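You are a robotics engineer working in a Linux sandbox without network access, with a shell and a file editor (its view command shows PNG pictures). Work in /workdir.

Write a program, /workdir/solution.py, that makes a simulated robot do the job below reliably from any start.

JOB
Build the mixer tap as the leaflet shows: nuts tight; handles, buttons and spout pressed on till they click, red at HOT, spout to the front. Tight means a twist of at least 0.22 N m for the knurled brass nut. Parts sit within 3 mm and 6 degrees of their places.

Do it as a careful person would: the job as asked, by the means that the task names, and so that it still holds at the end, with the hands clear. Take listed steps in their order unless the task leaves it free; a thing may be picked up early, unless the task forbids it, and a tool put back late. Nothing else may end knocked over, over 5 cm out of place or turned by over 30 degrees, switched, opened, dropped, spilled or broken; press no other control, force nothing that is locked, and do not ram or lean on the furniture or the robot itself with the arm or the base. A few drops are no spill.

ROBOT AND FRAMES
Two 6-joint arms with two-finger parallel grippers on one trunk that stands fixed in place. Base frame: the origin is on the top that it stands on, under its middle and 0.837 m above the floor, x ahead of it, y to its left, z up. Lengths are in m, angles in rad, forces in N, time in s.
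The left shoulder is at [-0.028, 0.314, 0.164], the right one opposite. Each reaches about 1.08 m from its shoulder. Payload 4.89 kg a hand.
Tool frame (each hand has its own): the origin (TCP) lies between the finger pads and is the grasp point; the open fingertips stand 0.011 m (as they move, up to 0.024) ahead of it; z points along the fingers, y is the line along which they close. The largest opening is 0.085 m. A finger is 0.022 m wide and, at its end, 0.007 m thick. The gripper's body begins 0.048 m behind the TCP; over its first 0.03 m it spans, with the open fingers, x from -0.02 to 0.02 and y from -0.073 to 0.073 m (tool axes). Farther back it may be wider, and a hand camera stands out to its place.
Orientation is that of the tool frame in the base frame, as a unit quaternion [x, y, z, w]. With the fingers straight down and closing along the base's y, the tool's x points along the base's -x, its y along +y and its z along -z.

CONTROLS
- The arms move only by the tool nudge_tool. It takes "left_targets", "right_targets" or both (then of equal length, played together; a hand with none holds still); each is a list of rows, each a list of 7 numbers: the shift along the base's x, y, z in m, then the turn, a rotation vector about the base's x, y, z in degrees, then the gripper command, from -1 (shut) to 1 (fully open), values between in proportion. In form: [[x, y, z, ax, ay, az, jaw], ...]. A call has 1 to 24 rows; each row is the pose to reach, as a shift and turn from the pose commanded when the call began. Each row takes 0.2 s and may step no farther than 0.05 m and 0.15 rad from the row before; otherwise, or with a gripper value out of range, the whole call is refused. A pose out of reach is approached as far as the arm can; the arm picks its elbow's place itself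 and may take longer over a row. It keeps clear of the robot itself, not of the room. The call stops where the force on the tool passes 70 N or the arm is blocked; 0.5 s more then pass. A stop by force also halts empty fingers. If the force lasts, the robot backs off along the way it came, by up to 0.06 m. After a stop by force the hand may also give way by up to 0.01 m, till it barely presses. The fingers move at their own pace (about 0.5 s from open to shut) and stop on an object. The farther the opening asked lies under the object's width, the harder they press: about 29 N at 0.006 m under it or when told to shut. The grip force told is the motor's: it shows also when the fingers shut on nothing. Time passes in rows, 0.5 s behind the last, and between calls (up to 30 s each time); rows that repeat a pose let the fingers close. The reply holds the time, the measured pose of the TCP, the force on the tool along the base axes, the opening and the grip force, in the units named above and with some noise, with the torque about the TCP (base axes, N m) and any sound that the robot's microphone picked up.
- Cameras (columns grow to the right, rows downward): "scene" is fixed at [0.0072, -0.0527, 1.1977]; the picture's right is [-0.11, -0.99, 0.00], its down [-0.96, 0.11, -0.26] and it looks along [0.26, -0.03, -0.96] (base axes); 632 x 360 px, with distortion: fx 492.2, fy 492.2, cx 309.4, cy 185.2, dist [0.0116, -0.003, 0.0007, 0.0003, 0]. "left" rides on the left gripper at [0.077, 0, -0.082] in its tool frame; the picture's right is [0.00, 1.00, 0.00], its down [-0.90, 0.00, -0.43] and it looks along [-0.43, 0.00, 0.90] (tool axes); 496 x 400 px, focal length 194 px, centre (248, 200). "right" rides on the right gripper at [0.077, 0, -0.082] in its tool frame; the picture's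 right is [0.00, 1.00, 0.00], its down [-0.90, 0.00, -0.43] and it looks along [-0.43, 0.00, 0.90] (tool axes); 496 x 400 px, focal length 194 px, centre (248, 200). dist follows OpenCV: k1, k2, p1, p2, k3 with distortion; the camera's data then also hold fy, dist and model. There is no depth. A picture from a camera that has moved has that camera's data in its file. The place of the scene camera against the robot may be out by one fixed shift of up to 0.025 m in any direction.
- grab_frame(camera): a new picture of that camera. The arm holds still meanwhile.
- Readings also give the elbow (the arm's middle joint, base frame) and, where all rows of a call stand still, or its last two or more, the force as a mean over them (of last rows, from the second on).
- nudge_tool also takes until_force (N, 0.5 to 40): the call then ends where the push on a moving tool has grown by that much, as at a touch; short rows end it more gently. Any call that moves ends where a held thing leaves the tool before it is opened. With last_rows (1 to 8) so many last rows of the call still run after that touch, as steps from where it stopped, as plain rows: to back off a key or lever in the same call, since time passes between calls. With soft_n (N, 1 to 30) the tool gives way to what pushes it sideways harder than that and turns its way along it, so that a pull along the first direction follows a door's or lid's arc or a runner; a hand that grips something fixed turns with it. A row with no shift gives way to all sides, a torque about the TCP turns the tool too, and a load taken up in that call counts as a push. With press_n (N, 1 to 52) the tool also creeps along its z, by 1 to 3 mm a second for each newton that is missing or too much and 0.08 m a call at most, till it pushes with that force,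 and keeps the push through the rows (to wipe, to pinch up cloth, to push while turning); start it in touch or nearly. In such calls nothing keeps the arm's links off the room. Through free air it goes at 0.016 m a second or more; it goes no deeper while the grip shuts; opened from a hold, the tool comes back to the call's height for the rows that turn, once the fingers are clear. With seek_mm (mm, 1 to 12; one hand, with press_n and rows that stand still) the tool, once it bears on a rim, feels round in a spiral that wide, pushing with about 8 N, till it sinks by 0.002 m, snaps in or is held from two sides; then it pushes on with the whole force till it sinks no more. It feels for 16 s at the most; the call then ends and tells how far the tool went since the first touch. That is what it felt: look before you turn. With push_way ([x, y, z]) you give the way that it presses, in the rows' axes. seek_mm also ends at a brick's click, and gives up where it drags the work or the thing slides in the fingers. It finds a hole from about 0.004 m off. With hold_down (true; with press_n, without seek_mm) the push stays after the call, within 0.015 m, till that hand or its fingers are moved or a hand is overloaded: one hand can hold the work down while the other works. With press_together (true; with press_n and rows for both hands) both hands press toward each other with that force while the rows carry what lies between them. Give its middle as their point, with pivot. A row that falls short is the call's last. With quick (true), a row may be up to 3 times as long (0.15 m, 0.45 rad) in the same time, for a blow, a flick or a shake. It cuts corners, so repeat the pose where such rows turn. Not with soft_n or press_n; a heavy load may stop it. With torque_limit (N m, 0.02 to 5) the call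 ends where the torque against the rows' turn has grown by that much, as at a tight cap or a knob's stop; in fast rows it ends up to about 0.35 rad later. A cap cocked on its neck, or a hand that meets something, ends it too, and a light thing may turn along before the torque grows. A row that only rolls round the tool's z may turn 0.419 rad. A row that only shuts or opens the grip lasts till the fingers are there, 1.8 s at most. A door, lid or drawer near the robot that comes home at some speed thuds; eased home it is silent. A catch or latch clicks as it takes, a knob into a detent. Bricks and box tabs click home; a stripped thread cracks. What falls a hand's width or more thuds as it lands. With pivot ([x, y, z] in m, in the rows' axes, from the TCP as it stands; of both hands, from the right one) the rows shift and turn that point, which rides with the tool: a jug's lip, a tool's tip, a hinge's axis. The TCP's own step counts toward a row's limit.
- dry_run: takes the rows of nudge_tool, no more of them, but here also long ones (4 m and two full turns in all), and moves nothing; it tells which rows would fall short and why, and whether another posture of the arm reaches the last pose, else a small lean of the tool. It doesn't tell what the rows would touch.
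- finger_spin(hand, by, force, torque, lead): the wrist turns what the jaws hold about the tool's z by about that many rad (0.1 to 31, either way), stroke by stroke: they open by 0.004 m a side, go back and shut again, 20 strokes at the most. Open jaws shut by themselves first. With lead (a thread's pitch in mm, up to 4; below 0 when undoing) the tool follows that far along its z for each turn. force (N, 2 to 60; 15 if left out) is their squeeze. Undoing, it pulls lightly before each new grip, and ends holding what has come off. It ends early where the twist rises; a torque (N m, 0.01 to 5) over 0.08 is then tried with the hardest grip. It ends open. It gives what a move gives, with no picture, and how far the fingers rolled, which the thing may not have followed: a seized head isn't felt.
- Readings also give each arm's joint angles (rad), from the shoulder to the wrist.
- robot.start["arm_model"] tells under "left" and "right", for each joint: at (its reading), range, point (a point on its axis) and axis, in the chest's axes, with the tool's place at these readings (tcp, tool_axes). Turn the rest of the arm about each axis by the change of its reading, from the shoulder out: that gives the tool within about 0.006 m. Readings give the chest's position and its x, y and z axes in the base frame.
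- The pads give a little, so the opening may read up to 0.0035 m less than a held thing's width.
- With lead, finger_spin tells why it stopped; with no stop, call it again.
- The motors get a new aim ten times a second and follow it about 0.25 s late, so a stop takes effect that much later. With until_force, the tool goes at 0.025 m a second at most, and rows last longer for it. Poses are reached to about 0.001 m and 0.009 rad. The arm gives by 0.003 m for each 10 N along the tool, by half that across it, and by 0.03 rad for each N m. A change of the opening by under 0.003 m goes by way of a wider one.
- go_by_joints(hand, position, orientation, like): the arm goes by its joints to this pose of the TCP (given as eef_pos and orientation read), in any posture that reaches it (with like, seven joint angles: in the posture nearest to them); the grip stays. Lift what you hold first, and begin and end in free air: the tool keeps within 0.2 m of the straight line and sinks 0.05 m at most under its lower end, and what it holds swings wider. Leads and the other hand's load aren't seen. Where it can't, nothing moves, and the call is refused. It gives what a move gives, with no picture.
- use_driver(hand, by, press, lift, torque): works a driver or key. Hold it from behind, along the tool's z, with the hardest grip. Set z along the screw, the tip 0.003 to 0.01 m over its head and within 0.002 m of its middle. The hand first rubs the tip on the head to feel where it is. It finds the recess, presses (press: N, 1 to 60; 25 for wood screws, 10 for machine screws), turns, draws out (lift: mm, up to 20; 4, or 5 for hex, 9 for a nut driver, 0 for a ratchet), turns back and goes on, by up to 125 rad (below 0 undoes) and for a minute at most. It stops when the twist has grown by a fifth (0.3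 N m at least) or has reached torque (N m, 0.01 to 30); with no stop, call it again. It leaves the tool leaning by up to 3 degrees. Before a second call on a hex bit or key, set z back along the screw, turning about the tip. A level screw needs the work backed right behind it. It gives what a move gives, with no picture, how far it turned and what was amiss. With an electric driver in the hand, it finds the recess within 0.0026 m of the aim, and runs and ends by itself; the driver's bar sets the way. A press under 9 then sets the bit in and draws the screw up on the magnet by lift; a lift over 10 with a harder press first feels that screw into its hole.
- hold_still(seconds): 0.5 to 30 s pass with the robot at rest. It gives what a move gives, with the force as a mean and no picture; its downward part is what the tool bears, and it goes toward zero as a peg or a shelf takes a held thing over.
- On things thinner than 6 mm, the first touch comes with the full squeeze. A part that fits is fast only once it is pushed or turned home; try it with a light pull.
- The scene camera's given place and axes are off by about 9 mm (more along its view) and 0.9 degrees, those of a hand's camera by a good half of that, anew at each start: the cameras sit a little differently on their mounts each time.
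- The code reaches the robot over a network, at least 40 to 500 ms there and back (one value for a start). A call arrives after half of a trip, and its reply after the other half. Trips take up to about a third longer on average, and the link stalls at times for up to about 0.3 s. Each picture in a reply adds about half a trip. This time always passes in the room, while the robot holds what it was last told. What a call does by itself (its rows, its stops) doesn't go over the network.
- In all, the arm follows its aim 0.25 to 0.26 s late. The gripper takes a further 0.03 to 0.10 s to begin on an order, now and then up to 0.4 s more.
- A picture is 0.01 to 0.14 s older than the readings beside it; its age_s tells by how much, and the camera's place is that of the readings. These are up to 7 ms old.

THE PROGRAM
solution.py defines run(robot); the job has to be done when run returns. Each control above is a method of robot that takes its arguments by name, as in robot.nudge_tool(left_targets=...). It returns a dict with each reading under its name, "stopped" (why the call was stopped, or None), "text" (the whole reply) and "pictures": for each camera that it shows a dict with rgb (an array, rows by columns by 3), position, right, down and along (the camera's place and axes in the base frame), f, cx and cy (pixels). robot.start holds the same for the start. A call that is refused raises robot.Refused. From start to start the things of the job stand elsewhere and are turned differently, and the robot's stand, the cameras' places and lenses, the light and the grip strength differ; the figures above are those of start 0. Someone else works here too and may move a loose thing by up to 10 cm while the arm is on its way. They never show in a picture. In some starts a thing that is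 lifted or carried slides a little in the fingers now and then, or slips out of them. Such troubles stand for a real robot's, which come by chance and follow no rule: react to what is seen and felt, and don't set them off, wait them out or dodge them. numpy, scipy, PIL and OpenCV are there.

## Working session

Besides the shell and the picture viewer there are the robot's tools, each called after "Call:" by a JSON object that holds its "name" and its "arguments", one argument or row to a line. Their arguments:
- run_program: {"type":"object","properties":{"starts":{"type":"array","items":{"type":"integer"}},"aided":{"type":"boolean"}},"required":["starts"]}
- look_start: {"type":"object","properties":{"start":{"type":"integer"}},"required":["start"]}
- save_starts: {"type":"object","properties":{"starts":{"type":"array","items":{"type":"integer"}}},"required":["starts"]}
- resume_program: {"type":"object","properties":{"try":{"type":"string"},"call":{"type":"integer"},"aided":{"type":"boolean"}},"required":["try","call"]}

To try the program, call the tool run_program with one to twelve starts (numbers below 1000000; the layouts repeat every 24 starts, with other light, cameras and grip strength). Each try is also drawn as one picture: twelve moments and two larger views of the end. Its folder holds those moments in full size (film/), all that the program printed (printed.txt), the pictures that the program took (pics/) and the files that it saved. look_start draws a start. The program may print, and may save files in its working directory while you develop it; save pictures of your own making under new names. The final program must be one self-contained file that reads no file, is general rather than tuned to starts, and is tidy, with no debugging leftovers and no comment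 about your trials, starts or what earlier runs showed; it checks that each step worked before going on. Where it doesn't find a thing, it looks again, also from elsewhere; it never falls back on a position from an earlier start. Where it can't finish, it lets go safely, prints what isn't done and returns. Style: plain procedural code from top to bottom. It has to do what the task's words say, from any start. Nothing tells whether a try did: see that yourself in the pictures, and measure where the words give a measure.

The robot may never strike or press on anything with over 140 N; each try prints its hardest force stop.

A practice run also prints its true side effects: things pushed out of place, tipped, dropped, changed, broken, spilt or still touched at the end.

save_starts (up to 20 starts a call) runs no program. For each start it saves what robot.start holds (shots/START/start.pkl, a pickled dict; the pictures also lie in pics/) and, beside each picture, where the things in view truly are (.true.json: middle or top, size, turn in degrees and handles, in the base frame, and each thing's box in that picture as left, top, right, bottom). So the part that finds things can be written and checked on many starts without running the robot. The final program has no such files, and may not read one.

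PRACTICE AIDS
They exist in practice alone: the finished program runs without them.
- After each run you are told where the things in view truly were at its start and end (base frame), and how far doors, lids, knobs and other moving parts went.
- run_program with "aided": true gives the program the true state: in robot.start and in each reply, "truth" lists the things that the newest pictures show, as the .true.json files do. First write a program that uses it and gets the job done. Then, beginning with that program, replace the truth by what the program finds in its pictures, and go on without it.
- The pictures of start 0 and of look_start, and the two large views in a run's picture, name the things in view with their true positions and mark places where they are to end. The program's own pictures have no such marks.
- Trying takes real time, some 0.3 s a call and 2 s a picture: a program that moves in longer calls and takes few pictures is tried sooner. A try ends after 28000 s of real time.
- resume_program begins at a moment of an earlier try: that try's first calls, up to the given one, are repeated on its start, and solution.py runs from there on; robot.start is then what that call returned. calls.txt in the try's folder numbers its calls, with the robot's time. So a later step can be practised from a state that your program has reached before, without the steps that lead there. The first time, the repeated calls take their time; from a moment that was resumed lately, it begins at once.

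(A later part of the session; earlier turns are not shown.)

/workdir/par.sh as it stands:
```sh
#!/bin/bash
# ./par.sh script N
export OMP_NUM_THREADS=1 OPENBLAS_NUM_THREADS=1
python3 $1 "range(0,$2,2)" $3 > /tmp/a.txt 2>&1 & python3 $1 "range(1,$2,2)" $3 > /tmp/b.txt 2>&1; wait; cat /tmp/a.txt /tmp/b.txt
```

```bash
cd /workdir; cat src/devtail.py 2>/dev/null || cat devtail.py
```

```text
# ---- development only
import pickle, time as _time
np.set_printoptions(precision=4, suppress=True, linewidth=200)
_D = dict(n=0, score=0, calls=0, t0=_time.time())
def log(*a):
    with open('log.txt', 'a') as f: print('[%d %.0fs]' % (_D['calls'], now.reading['clock']), *a, file=f)
_call = call; _LIMIT = 2400; _INJECT = False
_T = Trouble
class Trouble(Exception):
    def __init__(s, *a): Exception.__init__(s, *a); log('TROUBLE', *a)
def call(name, **kw):
    if now.reading['clock'] > _LIMIT: raise SystemError('time is up')
    r = _call(name, **kw); _D['calls'] += 1; _D['last'] = r
    h = kw.get('hand') or kw.get('camera') or ('left' if 'left_targets' in kw else 'right')
    if name == 'grab_frame' or kw.get('seconds') == 0.5: return r
    opt = {k: v for k, v in kw.items() if not k.endswith('_targets')}
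    extra = {k: str(v)[:260] for k, v in r.items() if not k.startswith(('left_', 'right_', 'chest', 'head ', 'left joints', 'right joints')) and k not in ('text', 'clock', 'truth', 'pictures') and v is not None}
    extra = {k: v for k, v in extra.items() if not k.startswith('stopped in')}
    if 'stopped' in extra: extra['stopped'] = extra['stopped'].replace("the force on the tool changed by as much as was asked; the commanded pose now lies on the row's line, as far along as the tool got", 'touch')
    if 'reach' in r['text'] or name == 'dry_run': extra['text'] = ' | '.join(l for l in r['text'].split('\n') if 'reach' in l)[:300]
    R = now.reading
    log('   .', name[:5], h, len(kw.get(h + '_targets', [])), opt or '', np.round(np.array(R[h + '_eef_pos']) * 1000, 1), 'F', R[h + '_wrist_force'], 'w', R[h + '_grip_width'], ('foot %s' % _mm(held_part(h).origin - min((level(p.origin) for p in now.tap[1:4]), key=lambda o: length(o - held_part(h).origin))) if now.load and ('until_force' in kw or 'press_n' in kw) else ''), 'T %.2f' % R[h + '_torque'][2] if _D.get('tight') else '', extra or '')
    return r
_take_view = take_view
def take_view(hand):
    v = _take_view(hand); r = _D['last']; _D['n'] += 1
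    d = dict(r['pictures'][hand]); d['truth'] = r.get('truth'); d['read'] = {k: x for k, x in now.reading.items() if k not in ('pictures', 'truth')}
    d['mount'] = now.mount.get(hand); d['robot'] = v.robot; d['held'] = [(p.kind, p.origin, p.axes) for p in v.held]
    d['tint'] = dict(now.tint); d['leaflet'] = now.leaflet; d['ntap'] = len(now.tap); d['mounts'] = dict(now.mount)
    d['things'] = [(p.kind, p.origin, p.axes) for p in things()]
    v.name = f"s{_D['n']:03d}_{hand}"; v.truth = d['truth']
    pickle.dump(d, open(v.name + '.pkl', 'wb')); log('   view', v.name)
    return v
_KIND={'orange seal':'seal','valve cartridge':'cartridge','bell cover':'cover','riser pipe':'riser','coil spring':'spring','black collar':'collar','knurled brass nut':'nut','cross handle':'handle','swan neck':'spout','mixer body':'plate'}
def _mm(v): return np.round(np.array(v) / MM, 1)
def _truth(p, views=None):
    T = [t for t in (sum((v.truth or [] for v in views), []) if views else _D.get('truth')) or [] if _KIND.get(t['name'], t['name']) == p.kind]
    if not T: return ''
    t = min(T, key=lambda t: length(middle_of(p) - t['centre']))
    return 'TRUTH-est %s tilt %s yaw %s' % (_mm(t['centre'] - middle_of(p)), t['tilt'], t['yaw'])
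def _wrap(name, before=None, after=None):
    f = globals()[name]
    def g(*a, **k):
        m = before(*a, **k) if before else None
        r = f(*a, **k)
        if after: after(r, m, *a, **k)
        return r
    globals()[name] = g
_wrap('check_seated', after=lambda r, m, k, s: log('PLACED', k, _truth(fitted(k, s))))
_wrap('shows_seated', after=lambda r, m, v, k, s: log('shows_seated', r, k, len(v), 'score %.2f' % _D['score'], 'dz %.1f' % ((_D['fit'][0].origin[2] - fitted(k, s).origin[2]) / MM), 'col %.2f' % _D.get('col', 0)))
_wrap('press_home', before=lambda h, o: log('press_home'))
_wrap('topple_seal', before=lambda h, t, w: log('TOPPLE', w))
_wrap('shifted_load', after=lambda r, m, v: r and log('SHIFTED', _mm(r.origin - now.load.origin), np.round(turn_between(now.load.axes, r.axes) / DEG, 1)))
_wrap('twist_on', after=lambda r, m, h, a: log('   twist %.2f' % r))
_wrap('set_down', before=lambda h, t, o: log('SET DOWN', now.load.kind, _mm(t)))
_wrap('take_view', after=lambda r, m, h: _D.update(truth=r.truth))
_wrap('fit_part', before=lambda k, s: log('=====', k, s))
_wrap('tighten', before=lambda s: (_D.update(tight=1), log('===== tighten', s)), after=lambda r, m, s: _D.update(tight=0))
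_wrap('views_round', before=lambda p: log('LOOK ROUND', _mm(p)))
_wrap('survey', before=lambda *a: log('SURVEY'), after=lambda r, m, *a: log('surveyed'))
def _brief(p): return (p.kind, *np.round(middle_of(p) / MM).astype(int).tolist(), int(tilt_of(p.axes) / DEG))
_wrap('find_parts', after=lambda r, m, v, k, c, w: len(now.loose) + len(now.tap) > 21 - c and log('found', len(v), [('%.2f' % s, *_brief(p), _truth(p, v)) for s, p in r[:3]]))
_wrap('take_stock', after=lambda r, m, v, b, p=None: log('stock', [_brief(p) for p in now.loose + now.tap[:1]], 'missing', [k for k in RESTS if missing(k)]) or p is not None and now.loose and log('nearest', *[(_brief(q), _truth(q, v)) for q in [min(now.loose, key=lambda q: length(level(middle_of(q) - p)))]]))
_wrap('take', before=lambda p: log('plan', p.part.kind, p.hand, 'lean %.0f' % (p.grip[0] / DEG), _mm(p.grip[1:]), 'open %.0f' % (p.opening / MM), 'tilt %.0f' % (tilt_of(p.part.axes) / DEG), _mm(p.part.origin), 'world %.0f' % (np.arcsin(-p.tool[2, 0]) / DEG), '%.0f' % (np.arcsin(-p.last_tool[2, 0]) / DEG), 'seat' if p.to_seat else ('RELAY', _mm(p.last_tcp))), after=lambda r, m, p: log('load', _mm(now.load.origin), now.load.axes[:, 2], 'w %.1f' % (width_of(p.hand) / MM)))
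_wrap('perched', after=lambda r, m, v, k, s: log('PERCHED', r and (_brief(r), _truth(r, v))))
_wrap('put_aside', before=lambda h: log('PUT ASIDE'))
_wrap('refit_tray', before=lambda v: now.tray, after=lambda r, m, v: (not r or m is not now.tray) and log('TRAY', r, _mm(now.tray.origin - m.origin)))
_wrap('fit', after=lambda r, m, *a, **k: _D.update(score=r[1], fit=r[0]))
_wrap('colour_match', after=lambda r, m, v, p: _D.update(col=r) or len(v) == 1 and log('  colour %.2f score %.2f' % (r, _D['score']), p.kind))
_wrap('look_closer', after=lambda r, m, h, p: log('closer', _mm(r.origin - p.part.origin), _truth(r)))
_wrap('refit_load', before=lambda v: now.load, after=lambda r, m, v: log('refit_load', r, _mm(now.load.origin - m.origin), 'turn', np.round(turn_between(m.axes, now.load.axes) / DEG, 1), _truth(held_part(v.hand))))
_wrap('refit_tap', before=lambda v: now.tap[0], after=lambda r, m, v: log('refit_tap %.2f' % _D['score'], _mm(now.tap[0].origin - m.origin), '%.2f' % (turn_between(m.axes, now.tap[0].axes)[2] / DEG)))
_wrap('guide_at', after=lambda r, m, v, s: log('guide %.2f' % _D['score'], r.kind, 'top-socket', _mm(level(r.origin + r.axes[:, 2] * r.shape.height - now.tap[s].origin)), _truth(r), 'sealshows %s' % seal_shows([v], now.tap[s]) if r.kind == 'socket' and not fitted('nut', s) else ''))
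_wrap('lower_onto', after=lambda r, m, h, t, g, s: log('seated foot', _mm(held_part(h).origin - level(now.tap[s].origin)), 'clicked', now.clicked))
_wrap('plan_turning', after=lambda r, m, n: log('turning', r[0], 'lean %.0f' % (np.arcsin(-r[2][0][2, 0]) / DEG), len(r[1]) * 10 - 10))
_look_again = look_again
def _guard(name):
    f = globals()[name]
    def g(*a):
        import traceback
        try: return f(*a)
        except (ArithmeticError, LookupError, ValueError, cv2.error): log('Error CAUGHT', traceback.format_exc()); raise
    globals()[name] = g
for _n in ('do_step', 'free_hand', 'look_for_lost', 'survey'): _guard(_n)
_wrap('drag', before=lambda p: log('DRAG', _brief(p.part), _mm(p.shift)))
_ODDS = {'seal': .05, 'cartridge': .2, 'riser': .3, 'nut': .08, 'cover': .15, 'handle': .22, 'red button': .25, 'blue button': .2, 'spring': .4, 'collar': .3, 'spout': .5}
_play = play
def play(hand, path, **o):
    if now.load and _D.get('inject') and not o and len(path) > 6 and now.plan.to_seat:
        _D['inject'] = False; k = int(_D['rng'].integers(1, min(len(path) - 2, 16)))
        rows = rows_for(hand, path[:k + 2])
        for row in rows[hand + '_targets'][k:]: row[6] = (width_of(hand) + 0.012) / 0.085 * 2 - 1
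        log('INJECT', now.load.kind, _mm(path[k][0] + path[k][1] @ now.load.origin)); call('nudge_tool', **rows); now.aim[hand] = path[k + 1]
        path = [path[k + 1]] * 2
    return _play(hand, path, **o)
def _arm(k, s):
    if 'rng' not in _D: _D['rng'] = np.random.default_rng(int(abs(now.mount['left']).sum() * 1e4))
    if _D.get('armed') != (k, s): _D['armed'] = (k, s); _D['inject'] = _INJECT and _D['rng'].random() < _ODDS[k]
_wrap('fit_part', before=_arm)
_run = run
def run(robot):
    import traceback
    try: _run(robot); log('END')
    except Exception: log(traceback.format_exc()); print('CRASH')
```

```bash
cd /workdir && (time ./par.sh flow.py 4) 2>&1 | cut -c1-700
```

```text
Stopped, as 'left'. Not done: red button at HOT, blue button at COLD, spring in the middle, collar in the middle, spout in the middle
0 0 sim 1001 calls 499 cpu 39 13 ["[571 994s] TROUBLE 'left'"] ], [0.03491, 2.86234], [-1.15192, 4.76475], [-2.96706, 2.96706], [-3.05433, 3.05433]], 'point': [[0.06, 0.42, 0.0], [-0.028"}
[573 1001s]    . nudge left 2  [270. 330. 280.] F [-0.2, -0.1, -0.1] w 0.0316   {'arm_model': "{'left': {'at': [0.69359, 0.35395, 0.0, 1.24686, 1.60064, 1.5708, 0.69324], 'range': [[-2.96706, 2.96706], [-1.65806, 1.95477], [0.0, 0.0], [0.03491, 2.86234], [-1.15192, 4.76475], [-2.96706, 2.96706], [-3.05433, 3.05433]], 'point': [[0.06, 0.42, 0.0], [-0.028"}
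[573 1001s] END

Stopped, as 'left'. Not done: red button at HOT, blue button at COLD, spring in the middle, collar in the middle, spout in the middle
2 1 sim 943 calls 480 cpu 41 13 ["[1125 936s] TROUBLE 'left'"] ], [-2.96706, 2.96706], [-3.05433, 3.05433]], 'point': [[0.06, 0.42, 0.0], [-0.01"}
[1127 943s] END

Stopped, as 'left'. Not done: red button at HOT, blue button at COLD, spring in the middle, collar in the middle, spout in the middle
1 7 sim 917 calls 479 cpu 32 13 ["[551 910s] TROUBLE 'left'"] , 0.0], [0.03491, 2.86234], [-1.15192, 4.76475], [-2.96706, 2.96706], [-3.05433, 3.05433]], 'point': [[0.06, 0.42, 0.0], [-0.01"}
[553 917s]    . nudge left 5  [270. 330. 280.] F [0.7, -0.4, 0.4] w 0.0316   {'arm_model': "{'left': {'at': [0.59079, 0.24766, 0.0, 1.51739, 1.76505, 1.57062, 0.59062], 'range': [[-2.96706, 2.96706], [-1.65806, 1.95477], [0.0, 0.0], [0.03491, 2.86234], [-1.15192, 4.76475], [-2.96706, 2.96706], [-3.05433, 3.05433]], 'point': [[0.06, 0.42, 0.0], [-0.01"}
[553 917s] END

Stopped, as 'right'. Not done: red button at HOT, blue button at COLD, spring in the middle, collar in the middle, spout in the middle
3 2 sim 960 calls 482 cpu 29 13 ["[1107 952s] TROUBLE 'right'"] [-2.96706, 2.96706], [-3.05433, 3.05433]], 'point': [[0.06, 0.42, 0.0], [-0.0088,"}
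[1109 960s] END


real	1m21.441s
user	2m21.607s
sys	0m1.577s
```

```bash
cd /workdir && cat src/k_steps.py src/z_run.py
```

```text
# ---------------------------------------------------------------- taking and setting down

def look_closer(hand, plan):
    """The part as the hand sees it from over its place."""
    view, others = view_from(hand, plan.tcp, plan.tool), without(things(), plan.part)
    (part,) = slide([view], [plan.part], [EX, EY], 0.004, others)
    if abs(part.axes[2, 2]) > 0.995:
        part, score = right_way_up([view], part, others, (1.5, 1, 0.7))
    else:
        (part,), score = fit([view], [part], [EX, EY], [UP], others)
    now.loose, (edges, colour) = without(now.loose, plan.part), LEAST_LIKENESS[part.kind]
    if score < 0.85 * edges or colour_match([view], part) < 0.15 * colour and not times_doubted(part):
        now.lost_at, now.mirages = middle_of(part), now.mirages + [plan.part]
        raise Trouble(f"the {part.kind} is not where it was")
    now.loose.append(part)
    if dot(part.axes[:, 2], plan.part.axes[:, 2]) < -0.9:
        raise Trouble(f"the {part.kind} lies the other way up")
    return part


def take(plan):
    hand, hold = plan.hand, hold_for(plan.part)
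    width, now.jaw[hand] = GRIPS[hold][0], plan.opening
    now.failed.append((plan.tcp, plan.tool))
    part = look_closer(hand, plan)
    spin = part.axes @ plan.part.axes.T
    plan.tcp, plan.tool = part.origin + spin @ (plan.tcp - plan.part.origin), spin @ plan.tool
    now.plan, now.lost_at, plan.part, plan.least_width = plan, middle_of(part), part, width - 0.0045
    straight(hand, level(plan.tcp) + now.aim[hand][0] * UP, plan.tool)
    come_down(hand, plan.tcp, plan.tool)
    set_jaw(hand, 0)
    if not plan.least_width < width_of(hand) < width + (0.0095 if hold == "handle" and not plan.to_seat else 0.0035):
        let_go(hand, max(plan.opening, width_of(hand) + RELEASE))
        raise Trouble(f"the fingers did not get the {part.kind}")
    tcp, tool = pose_of(hand)
    load = shifted(part, -tool.T @ tcp, tool.T)
    load = shifted(load, np.zeros(3), turn(turn_between(load.axes, plan.tool.T @ part.axes) * [1, 0, 1]), tip_reach(width) * UP)
    now.loose, now.load, now.lost_at = without(now.loose, part), shifted(load, -load.origin * EY), None
    now.failed.pop()
    straight(hand, now.aim[hand][0] + 0.02 * UP, step=0.005)


def let_go(hand, opening):
    now.load = None
    set_jaw(hand, opening)
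    lift_clear(hand)


def tool_for(goal, tool):
    """The tool's axes, near to these, in which it holds its load as the goal stands."""
    tool = Rotation.align_vectors(goal.axes[None, :, 2], (tool @ now.load.axes)[None, :, 2])[0].as_matrix() @ tool
    if not is_round(goal):
        x = goal.axes.T @ tool @ now.load.axes[:, 0]
        tool = turn(-goal.axes[:, 2] * wrap(bearing(x), np.pi / 2)) @ tool
    return tool


def shifted_load(view):
    """How the load sits in the tool, if the view clearly shows that it has slid down or swung in the fingers; else None."""
    (held,), view.held = view.held, []
    pads, hinge, (_, low, top) = view.tcp + 0.018 * view.tool[:, 2], view.tool[:, 1], GRIPS[held.kind]
    choices = [(fit([view], [held], [], blurs=(0.7,))[1] + 0.11, None)]
    for swing, drop in itertools.product(np.arange(-42, 43, 14) * DEG, np.arange(0, min(top - low, 0.021), 0.005)):
        if held.kind != "seal" and (not swing or drop < 0.006):
            guess = shifted(held, -drop * UP, turn(hinge * swing), pads)
            (part,), score = fit([view], slide([view], [guess], [UP], 0.003), [UP], [hinge] * bool(swing), about=pads)
            if part.origin[2] < held.origin[2] - 0.0022 or length(turn_between(part.axes, held.axes)) > 0.1:
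                choices.append((score - 0.1 * bool(swing), shifted(part, -view.tool.T @ view.tcp, view.tool.T)))
    view.held = [held]
    return max(choices, key=lambda choice: choice[0])[1]


def refit_load(view):
    """Follows a shift of the load that this view shows, and a second one against another background too. Tells whether there is one."""
    first = shifted_load(view)
    second = first and shifted_load(view_from(view.hand, view.tcp + 0.02 * (UP - np.sign(view.tool[0, 1]) * view.tool[:, 1]), view.tool))
    agreed = bool(second) and length(first.origin - second.origin) < 0.007
    if agreed:
        now.load = second
    return agreed


def set_down(hand, tcp, tool):
    """Lowers the load toward this pose till it touches, and lets go."""
    go(hand, tcp, tool)
    for above, step in ((0.008, 0.004), (-0.008, 0.0012), (-0.04, 0.002)):
        if not straight(hand, tcp + above * UP, step=step, until_force=3):
            break
    ease_off(hand)
    part = held_part(hand)
    now.loose.append(part)
    now.lost_at = middle_of(part)
    let_go(hand, opening_to_lay(now.load, width_of(hand)))


def put_aside(hand):
    """Stands the load on a free spot, as nearly upright as the arm can; failing that, and a spout, it goes back to where it was taken."""
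    upright = np.arctan2(-now.load.axes[0, 2], -now.load.axes[2, 2])
    spots = free_spots(held_part(hand)) if now.load.kind != "spout" and abs(upright) < np.pi / 2 else []
    for share, spot in itertools.product((1, 0.5, 0), spots):
        ways = ways_to_lay(hand, now.load, width_of(hand), share * upright, spot, things())
        best = (ways.rooms - 0.0005 * abs(ways.rolls - joints_of(hand)[5])).argmax()
        if ways.rooms[best] > 0:
            return set_down(hand, ways.tcps[best], ways.tools[best])
    tool = tool_for(now.plan.part, now.plan.tool)
    set_down(hand, now.plan.part.origin - tool @ now.load.origin, tool)


def drag(plan):
    hand, now.jaw[plan.hand] = plan.hand, 0.0
    part = look_closer(hand, plan)
    tcp, now.lost_at = plan.tcp + part.origin - plan.part.origin, middle_of(part) + plan.shift / 2
    come_down(hand, tcp + 0.008 * UP, plan.tool)
    if not straight(hand, tcp - 0.008 * UP, step=0.0012, until_force=3):
        press(hand, 6)
        straight(hand, now.aim[hand][0] + plan.shift, step=0.004, until_force=9)
        now.loose = without(now.loose, part) + [shifted(part, level(pose_of(hand)[0] - tcp))]
    lift_clear(hand)


def look_for_lost():
    """Looks at the place where something has moved or gone, if there is one."""
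    place, now.lost_at = now.lost_at, None
    if place is not None:
        look_again(place, views_round(place))


# ---------------------------------------------------------------- the job

HOT, MIDDLE, COLD = 1, 2, 3
STATION_NAMES = {HOT: "at HOT", MIDDLE: "in the middle", COLD: "at COLD"}
STEPS = [("seal", HOT), ("seal", MIDDLE), ("seal", COLD), ("cartridge", HOT), ("cartridge", COLD), ("riser", MIDDLE),
         ("nut", HOT), ("nut", COLD), ("nut", MIDDLE), ("cover", HOT), ("cover", COLD), ("handle", HOT), ("handle", COLD),
         ("red button", HOT), ("blue button", COLD), ("spring", MIDDLE), ("collar", MIDDLE), ("spout", MIDDLE)]
# For each kind, heights of its foot (mm): under which it has passed all rims, where the fingers let go, where it ends; and the push (N).
SEATS = {kind: np.array(measures) * [MM, MM, MM, 1] for kind, measures in {
    "seal": (58.7, 55.5, 42, 0), "cartridge": (52, 48, 48, 14), "riser": (52, 48, 48, 14), "nut": (56, 53, 48.5, 5),
    "cover": (50, 46, 46, 5), "handle": (88, 82, 82, 10), "red button": (109, 105, 105, 10), "blue button": (109, 105, 105, 10),
    "spring": (67.7, 63.5, 63.5, 0), "collar": (127.7, 123.5, 123.5, 0), "spout": (144, 134, 134, 12)}.items()}
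# The least likeness of a fitted part's edges and of its colour.
SEATED_LIKENESS = {"cartridge": (0.52, 0.3), "riser": (0.5, 0.1), "nut": (0.58, 0.45), "cover": (0.35, 0.25), "handle": (0.27, 0.2),
                   "red button": (0.5, 0.15), "blue button": (0.5, 0.15), "spring": (0.36, 0.1), "collar": (0.42, 0.1), "spout": (0.33, 0.2)}
CLICKING = ("handle", "red button", "blue button", "spout")
ASIDES = [0.62 * MM * np.sqrt(k + 0.3) * heading(2.4 * k) for k in range(44)]  # a spiral that covers a disc evenly
THREAD_PITCH, TIGHT, AMPLY_TIGHT, TIGHTEST = 0.0015, 0.22, 0.29, 0.34


def seat_of(kind, station, height):
    axes = now.tap[0].axes @ turn(UP * -np.pi / 2 * (kind == "spout"))
    return thing(kind, level(now.tap[station].origin) + height * UP, axes)


def fitted(kind, station):
    return next((part for part in stack_under(now.tap[station].origin) if part.kind == kind), None)


def views_of_station(station):
    place = level(now.tap[station].origin)
    return views_round(place + top_over(place) * UP)


def perched(views, kind, station):
    """A part that the views show on its station, seated or hanging higher up; None if they show none."""
    heights = np.arange(SEATS[kind][2], top_over(level(now.tap[station].origin)) + 0.004, 0.005)
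    found = [measure(views, seat_of(kind, station, height), now.tap) for height in heights]
    found = [(sureness(views, part, score), part) for part, score in found if part.origin[2] > 0.04 and not overlap(part, now.tap)]
    sure, part = max(found, key=lambda pair: pair[0], default=(0, None))
    return part if sure > 0.9 else None


def look_on_station(kind, station):
    """Looks whether a part that is nowhere else has fallen onto its station."""
    views, seat = views_of_station(station), seat_of(kind, station, SEATS[kind][2])
    if views and kind == "seal":
        now.tap += [seat] * bool(seal_shows(views, seat))
    elif views:
        now.loose += filter(None, [perched(views, kind, station)])


def fetch(kind, station):
    """Takes up a part of this kind in a grip that it can be fitted from; one that lies on the tap goes first.

    An awkward part is first set down elsewhere, or dragged clear.
    """
    for _ in range(6):
        if not loose(kind):
            survey()
        parts = [part for part in loose(kind) if on_slab(now.tap[0], middle_of(part))] or loose(kind)
        seat = seat_of(kind, station, SEATS[kind][1])
        plans = [plan_fitting(part, seat) for part in parts if tilt_of(part.axes) < 4 * DEG or kind == "spout"]
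        if any(plans):
            return take(max(filter(None, plans), key=lambda plan: plan.merit))
        if plan := next(filter(None, map(plan_relay, sorted(parts, key=lambda part: tilt_of(part.axes)))), None):
            take(plan)
            set_down(plan.hand, plan.last_tcp, plan.last_tool)
        elif plan := next(filter(None, map(plan_dragging, parts)), None):
            drag(plan)
        else:
            break
        look_for_lost()
    now.loose, now.mirages = [part for part in now.loose if part.kind != kind], []
    raise Trouble(f"no {kind} can be got hold of")


def sight_tap(view):
    if not refit_tap([view]):
        now.lost_at = now.tap[0].origin
        raise Trouble("the tap is not where it was")


def guide_at(view, station):
    """The part at a station whose axis the next one has to follow, as this view shows it."""
    guide = fitted("riser", station) or fitted("cartridge", station) or now.tap[station]
    others = without(now.tap, guide)
    if guide.kind == "riser":
        (seen,), score = fit([view], [guide], [], [EX, EY], others, (3, 1.5, 1, 0.7), guide.origin)
    elif fitted("nut", station):
        return now.tap[station]
    else:
        (seen,), score = fit([view], [guide], [EX, EY], [], others)
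    return seen if score > 0.35 else guide


def sight_station(hand, seat, station):
    """Looks past the load at its station, and gives the part there that is to guide it."""
    tool, place = now.plan.last_tool, now.tap[station].origin
    foot = level(place) + (top_over(place) + 0.02) * UP - 0.03 * unit(level(tool[:, 0]))
    view = view_from(hand, foot - tool @ now.load.origin, tool)
    if refit_load(view):
        tool = seat.axes.T @ tool_for(seat, tool)
        if ways_to_seat(hand, (-(tool @ now.load.origin)[None], tool[None]), seat, things()).rooms[0] < 0:
            now.plan.to_seat = False
            raise Trouble(f"the {seat.kind} has shifted too far in the fingers")
    sight_tap(view)
    return guide_at(view, station)


def topple_seal(hand, tcp, way):
    """Brushes the load's foot along this way across a socket's rim, to lay a seal flat that stands on edge in it."""
    start = tcp - 0.018 * way
    for place, step in ((now.aim[hand][0] + 0.01 * UP, 0.005), (start + 0.007 * UP, 0.005)):
        straight(hand, place, step=step)
    if straight(hand, start, step=0.002, until_force=3):
        straight(hand, tcp + 0.002 * way, step=0.002, until_force=3)


def lower_onto(hand, tool, guide, station):
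    """Lowers the load along its guide till it has passed all rims. Where it bears on one, it is lifted and tried a little to the side."""
    kind, socket = now.load.kind, level(now.tap[station].origin)
    (passed, seated, _, push), top = SEATS[kind], top_over(socket)

    def tcp_at(height):
        along = guide.origin + guide.axes[:, 2] * (height - guide.origin[2])
        return ((along + socket + height * UP) / 2 if kind == "nut" and height < 0.075 else along) - tool @ now.load.origin

    go(hand, tcp_at(top), tool)
    if not straight(hand, tcp_at(top + 0.012), tool, step=0.004, until_force=5):
        raise Trouble(f"something is in the way of the {kind}")
    if straight(hand, tcp_at(top + 0.003), tool, step=0.003, until_force=3.5):
        home_in(hand, tcp_at(top + 0.003), tool)
    lowest, centre, aside, asides = 1.0, np.zeros(3), np.zeros(3), list(ASIDES)
    for attempt in range(len(ASIDES) if kind == "spout" else 26):
        touched = not straight(hand, tcp_at(seated - (0.007 if kind in CLICKING else 0.009)) + centre + aside, tool, step=0.0012, until_force=3.5)
        if not touched and not now.clicked:
            raise Trouble(f"the {kind} met no seat")
        if push and not now.clicked:
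            press(hand, push)
        height, force = held_part(hand).origin[2], force_on(hand)
        if height < passed or now.clicked:
            return
        if height < lowest - 0.002:
            lowest, centre, aside, asides = height, centre + aside, np.zeros(3), list(ASIDES)
        if force[2] < 2 and length(level(force)) > 1.8:
            centre += 0.0006 * unit(level(force))
        elif force[2] > push / 2 or not push:
            if kind in ("cartridge", "riser") and height > top + 0.0015 and attempt < 5:
                topple_seal(hand, tcp_at(max(top + 0.0008, height - 0.003)), heading(now.chance.uniform(0, 2 * np.pi)))
            else:
                aside = asides.pop(0)
            lifted = level(now.aim[hand][0]) + tcp_at(height + 0.003) * UP
            play(hand, [(lifted, tool)] + [(tcp_at(height + 0.003) + centre + aside, tool)] * 2)
    raise Trouble(f"the {kind} does not go down to its seat")


def press_home(hand, opening):
    """Presses the load on till it clicks, and lets go. Where it is heard to spring loose, it is gripped and pressed again."""
    now.load = None
    for attempt in range(40):
        for push in (14, 21):
            press(hand, push)
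            if now.clicked:
                break
        tcp, went_on, now.jaw[hand] = pose_of(hand)[0], now.clicked, opening
        straight(hand, now.aim[hand][0] + 0.003 * UP, step=0.0011)
        stay(hand, 2)
        if now.clicked or attempt and not went_on or attempt == 39:
            return
        play(hand, [(tcp + 0.0005 * UP, now.aim[hand][1])] * 2)
        set_jaw(hand, 0)
        if attempt % 3 == 2:
            call("hold_still", seconds=12.0)


def fit_part(kind, station):
    if not now.load:
        fetch(kind, station)
    hand, opening = now.busy, GRIPS[kind][0] + RELEASE
    guide = sight_station(hand, seat_of(kind, station, SEATS[kind][1]), station)
    seat, now.clicked = seat_of(kind, station, SEATS[kind][1 if kind == "nut" else 2]), False
    tool = tool_for(seat, now.plan.last_tool)
    lower_onto(hand, tool, guide, station)
    if kind in CLICKING:
        press_home(hand, opening)
    else:
        ease_off(hand)
    now.loose.append(seat)
    if kind == "spout":
        straight(hand, now.aim[hand][0] + seat.axes @ out_from_neck(seat.axes.T @ tool), step=0.005)
    let_go(hand, opening)
    if kind in CLICKING and not now.clicked:
        raise Trouble(f"the {kind} does not click on")
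    now.loose, now.tap = without(now.loose, seat), now.tap + [seat]


def seal_shows(views, seal):
    """Whether a seal's colour shows in the part of its socket's bore that the views see."""
    points, reds = level(seal.origin) + ring(0.0065, 0.048, 24), []
    for view in views:
        at_rim = points + (view.place - points) * 0.008 / (view.place[2] - 0.048)
        shown = in_sight(view, points) & (length(level(at_rim - seal.origin)) < 0.0097)
        reds += list((sample(view.planes, project(view, points)[None])[0] - now.tint[view.hand])[shown, 1])
    return len(reds) > 3 and np.median(reds) > 0.6


def shows_seated(views, kind, station):
    refit_tap(views)
    part = fitted(kind, station)
    if kind == "seal":
        return seal_shows(views, part)
    others, (edges, colour), leeway = without(now.tap, part), SEATED_LIKENESS[kind], {"nut": 0.004, "spring": 0.012}.get(kind, 0.0028)
    (seen,), score = fit(views, slide(views, [part], [UP], 0.003, others), [UP], [], others)
    return score > edges and abs(seen.origin[2] - part.origin[2]) < leeway and colour_match(views, seen) > colour


def check_seated(kind, station):
    """Looks whether a fitted part is in its place; if it does not show there and turns up elsewhere, it counts as loose again."""
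    if shows_seated([take_view(now.busy)], kind, station):
        return
    views = views_of_station(station)
    if not views or shows_seated(views, kind, station):
        return
    part, wanting = fitted(kind, station), missing(kind)
    now.tap = without(now.tap, part)
    seen = kind != "seal" and perched(views, kind, station)
    if not seen:
        look_again(part.origin, views)
    elif length(seen.origin - part.origin) > 0.004 or tilt_of(seen.axes) > 7 * DEG:
        now.loose.append(seen)
    if missing(kind) <= wanting:
        raise Trouble(f"the {kind} has not stayed in its place")
    if not seen:
        print(f"The {kind} {STATION_NAMES[station]} was felt to seat, but does not show well.")
    now.tap.append(seat_of(kind, station, part.origin[2]))


def twist_on(hand, axis):
    """The torque about the upright through this point with which the fingers turn clockwise."""
    return now.reading[hand + "_torque"][2] + np.cross(pose_of(hand)[0] - axis, force_on(hand))[2]


def tighten(station):
    """Runs the nut down stroke by stroke, then twists it a little at a time till it bears the twist asked for."""
    hand, tcps, tools = plan_turning(fitted("nut", station))
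    width, sweep, sink = GRIPS["nut"][0], (len(tcps) - 1) * 10 * DEG, THREAD_PITCH / (2 * np.pi)
    now.jaw[hand] = width + RELEASE
    sight_tap(view_from(hand, fitted("nut", station).origin + tcps[0], tools[0]))
    nut = fitted("nut", station)
    foot, turned, twists = nut.origin.copy(), 0.0, []
    come_down(hand, foot + tcps[0], tools[0])

    def arc(start, end, step, sink=0.0):
        angles = np.linspace(start, end, int(np.ceil(abs(end - start) / step)) + 1)
        return [(foot + turn(-UP * angle) @ tcps[0] - UP * sink * (angle - start), turn(-UP * angle) @ tools[0]) for angle in angles[1:]]

    def stroke(snug):
        """Grips, turns, lets go and turns back. Gives the angle turned and the most twist that the nut bore at rest."""
        now.jaw[hand], most = 0.0, 0.0
        if snug:
            stay(hand, 2)
            for pose in arc(0, min(sweep, 44 * DEG), 4 * DEG):
                if most < TIGHTEST:
                    play(hand, [pose] * 3)
                    most = max(most, twist_on(hand, foot))
        else:
            play(hand, [now.aim[hand]] + arc(0, sweep, 7.6 * DEG, sink), torque_limit=0.15)
        angle, force, held = -turn_between(tools[0], pose_of(hand)[1])[2], level(force_on(hand)), width_of(hand)
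        foot[:] += force * 0.0001 * (length(force) > 4) - UP * sink * angle * (foot[2] > SEATS["nut"][2])
        nut.origin[2], now.jaw[hand] = foot[2], width + RELEASE
        play(hand, [now.aim[hand]] + arc(angle, 0, 14 * DEG) + [(foot + tcps[0], tools[0])], quick=True)
        if abs(held - width) > 0.004:
            raise Trouble("the fingers did not get the nut")
        return angle, most

    snug = False
    while max(twists, default=0) < (AMPLY_TIGHT if len(twists) < 4 else TIGHT + 0.02):
        if turned > 12 * np.pi or len(twists) > 7:
            raise Trouble("the nut does not get tight")
        angle, twist = stroke(snug)
        turned, twists = turned + max(angle, 0.3), twists + [twist] * bool(twist > 0.12)
        snug = twist > 0.12 if snug else angle < sweep - 6 * DEG
    nut.origin[2] = SEATS["nut"][2]
    lift_clear(hand)


def begin(robot):
    now.robot, now.reading, now.busy = robot, robot.start, "left"
    now.load, now.plan, now.lost_at, now.clicked = None, None, None, False
    now.aim = {hand: pose_of(hand) for hand in HANDS}
    now.jaw = {hand: FULL_OPENING for hand in HANDS}
    now.mount = {hand: np.zeros(6) for hand in HANDS}
    now.tray, now.tap, now.loose, now.tint = None, [], [], {}
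    now.failed, now.mirages, now.chance = [], [], np.random.default_rng(0)
    now.leaflet = leaflet_block(np.array([0.49, -0.2, 0]), 0.7)


def free_hand(keep_load):
    """Takes the hand up out of the work; a load that is not to be kept is put aside."""
    hand = now.busy
    if not now.load and now.jaw[hand] == 0:
        set_jaw(hand, max(width_of(hand) + RELEASE, 0.03))
    lift_clear(hand)
    if now.load and not (keep_load and now.plan.to_seat):
        put_aside(hand)


def persist(step, *arguments):
    """Tries a step till it works, freeing the hand and looking about before each new try."""
    for attempt in range(12):
        try:
            if attempt:
                free_hand(attempt % 3)
                look_for_lost()
            return step(*arguments)
        except (Trouble, ArithmeticError, LookupError, ValueError, cv2.error) as trouble:
            last = trouble
    raise Trouble(last)


def do_step(kind, station):
    if not fitted(kind, station) and missing(kind) and not now.load:
        look_on_station(kind, station)
    if not fitted(kind, station):
        fit_part(kind, station)
    check_seated(kind, station)
    if kind == "nut":
        tighten(station)
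        check_seated(kind, station)


def clear_hands():
    free_hand(False)
    park(now.busy)


def run(robot):
    begin(robot)
    to_do = list(STEPS)
    try:
        persist(survey)
        while to_do:
            persist(do_step, *to_do[0])
            to_do.pop(0)
        print("The tap is built.")
    except Trouble as trouble:
        print(f"Stopped, as {trouble}. Not done:", ", ".join(f"{kind} {STATION_NAMES[station]}" for kind, station in to_do))
    try:
        persist(clear_hands)
    except Trouble as trouble:
        print(f"The hands are not clear, as {trouble}.")
```

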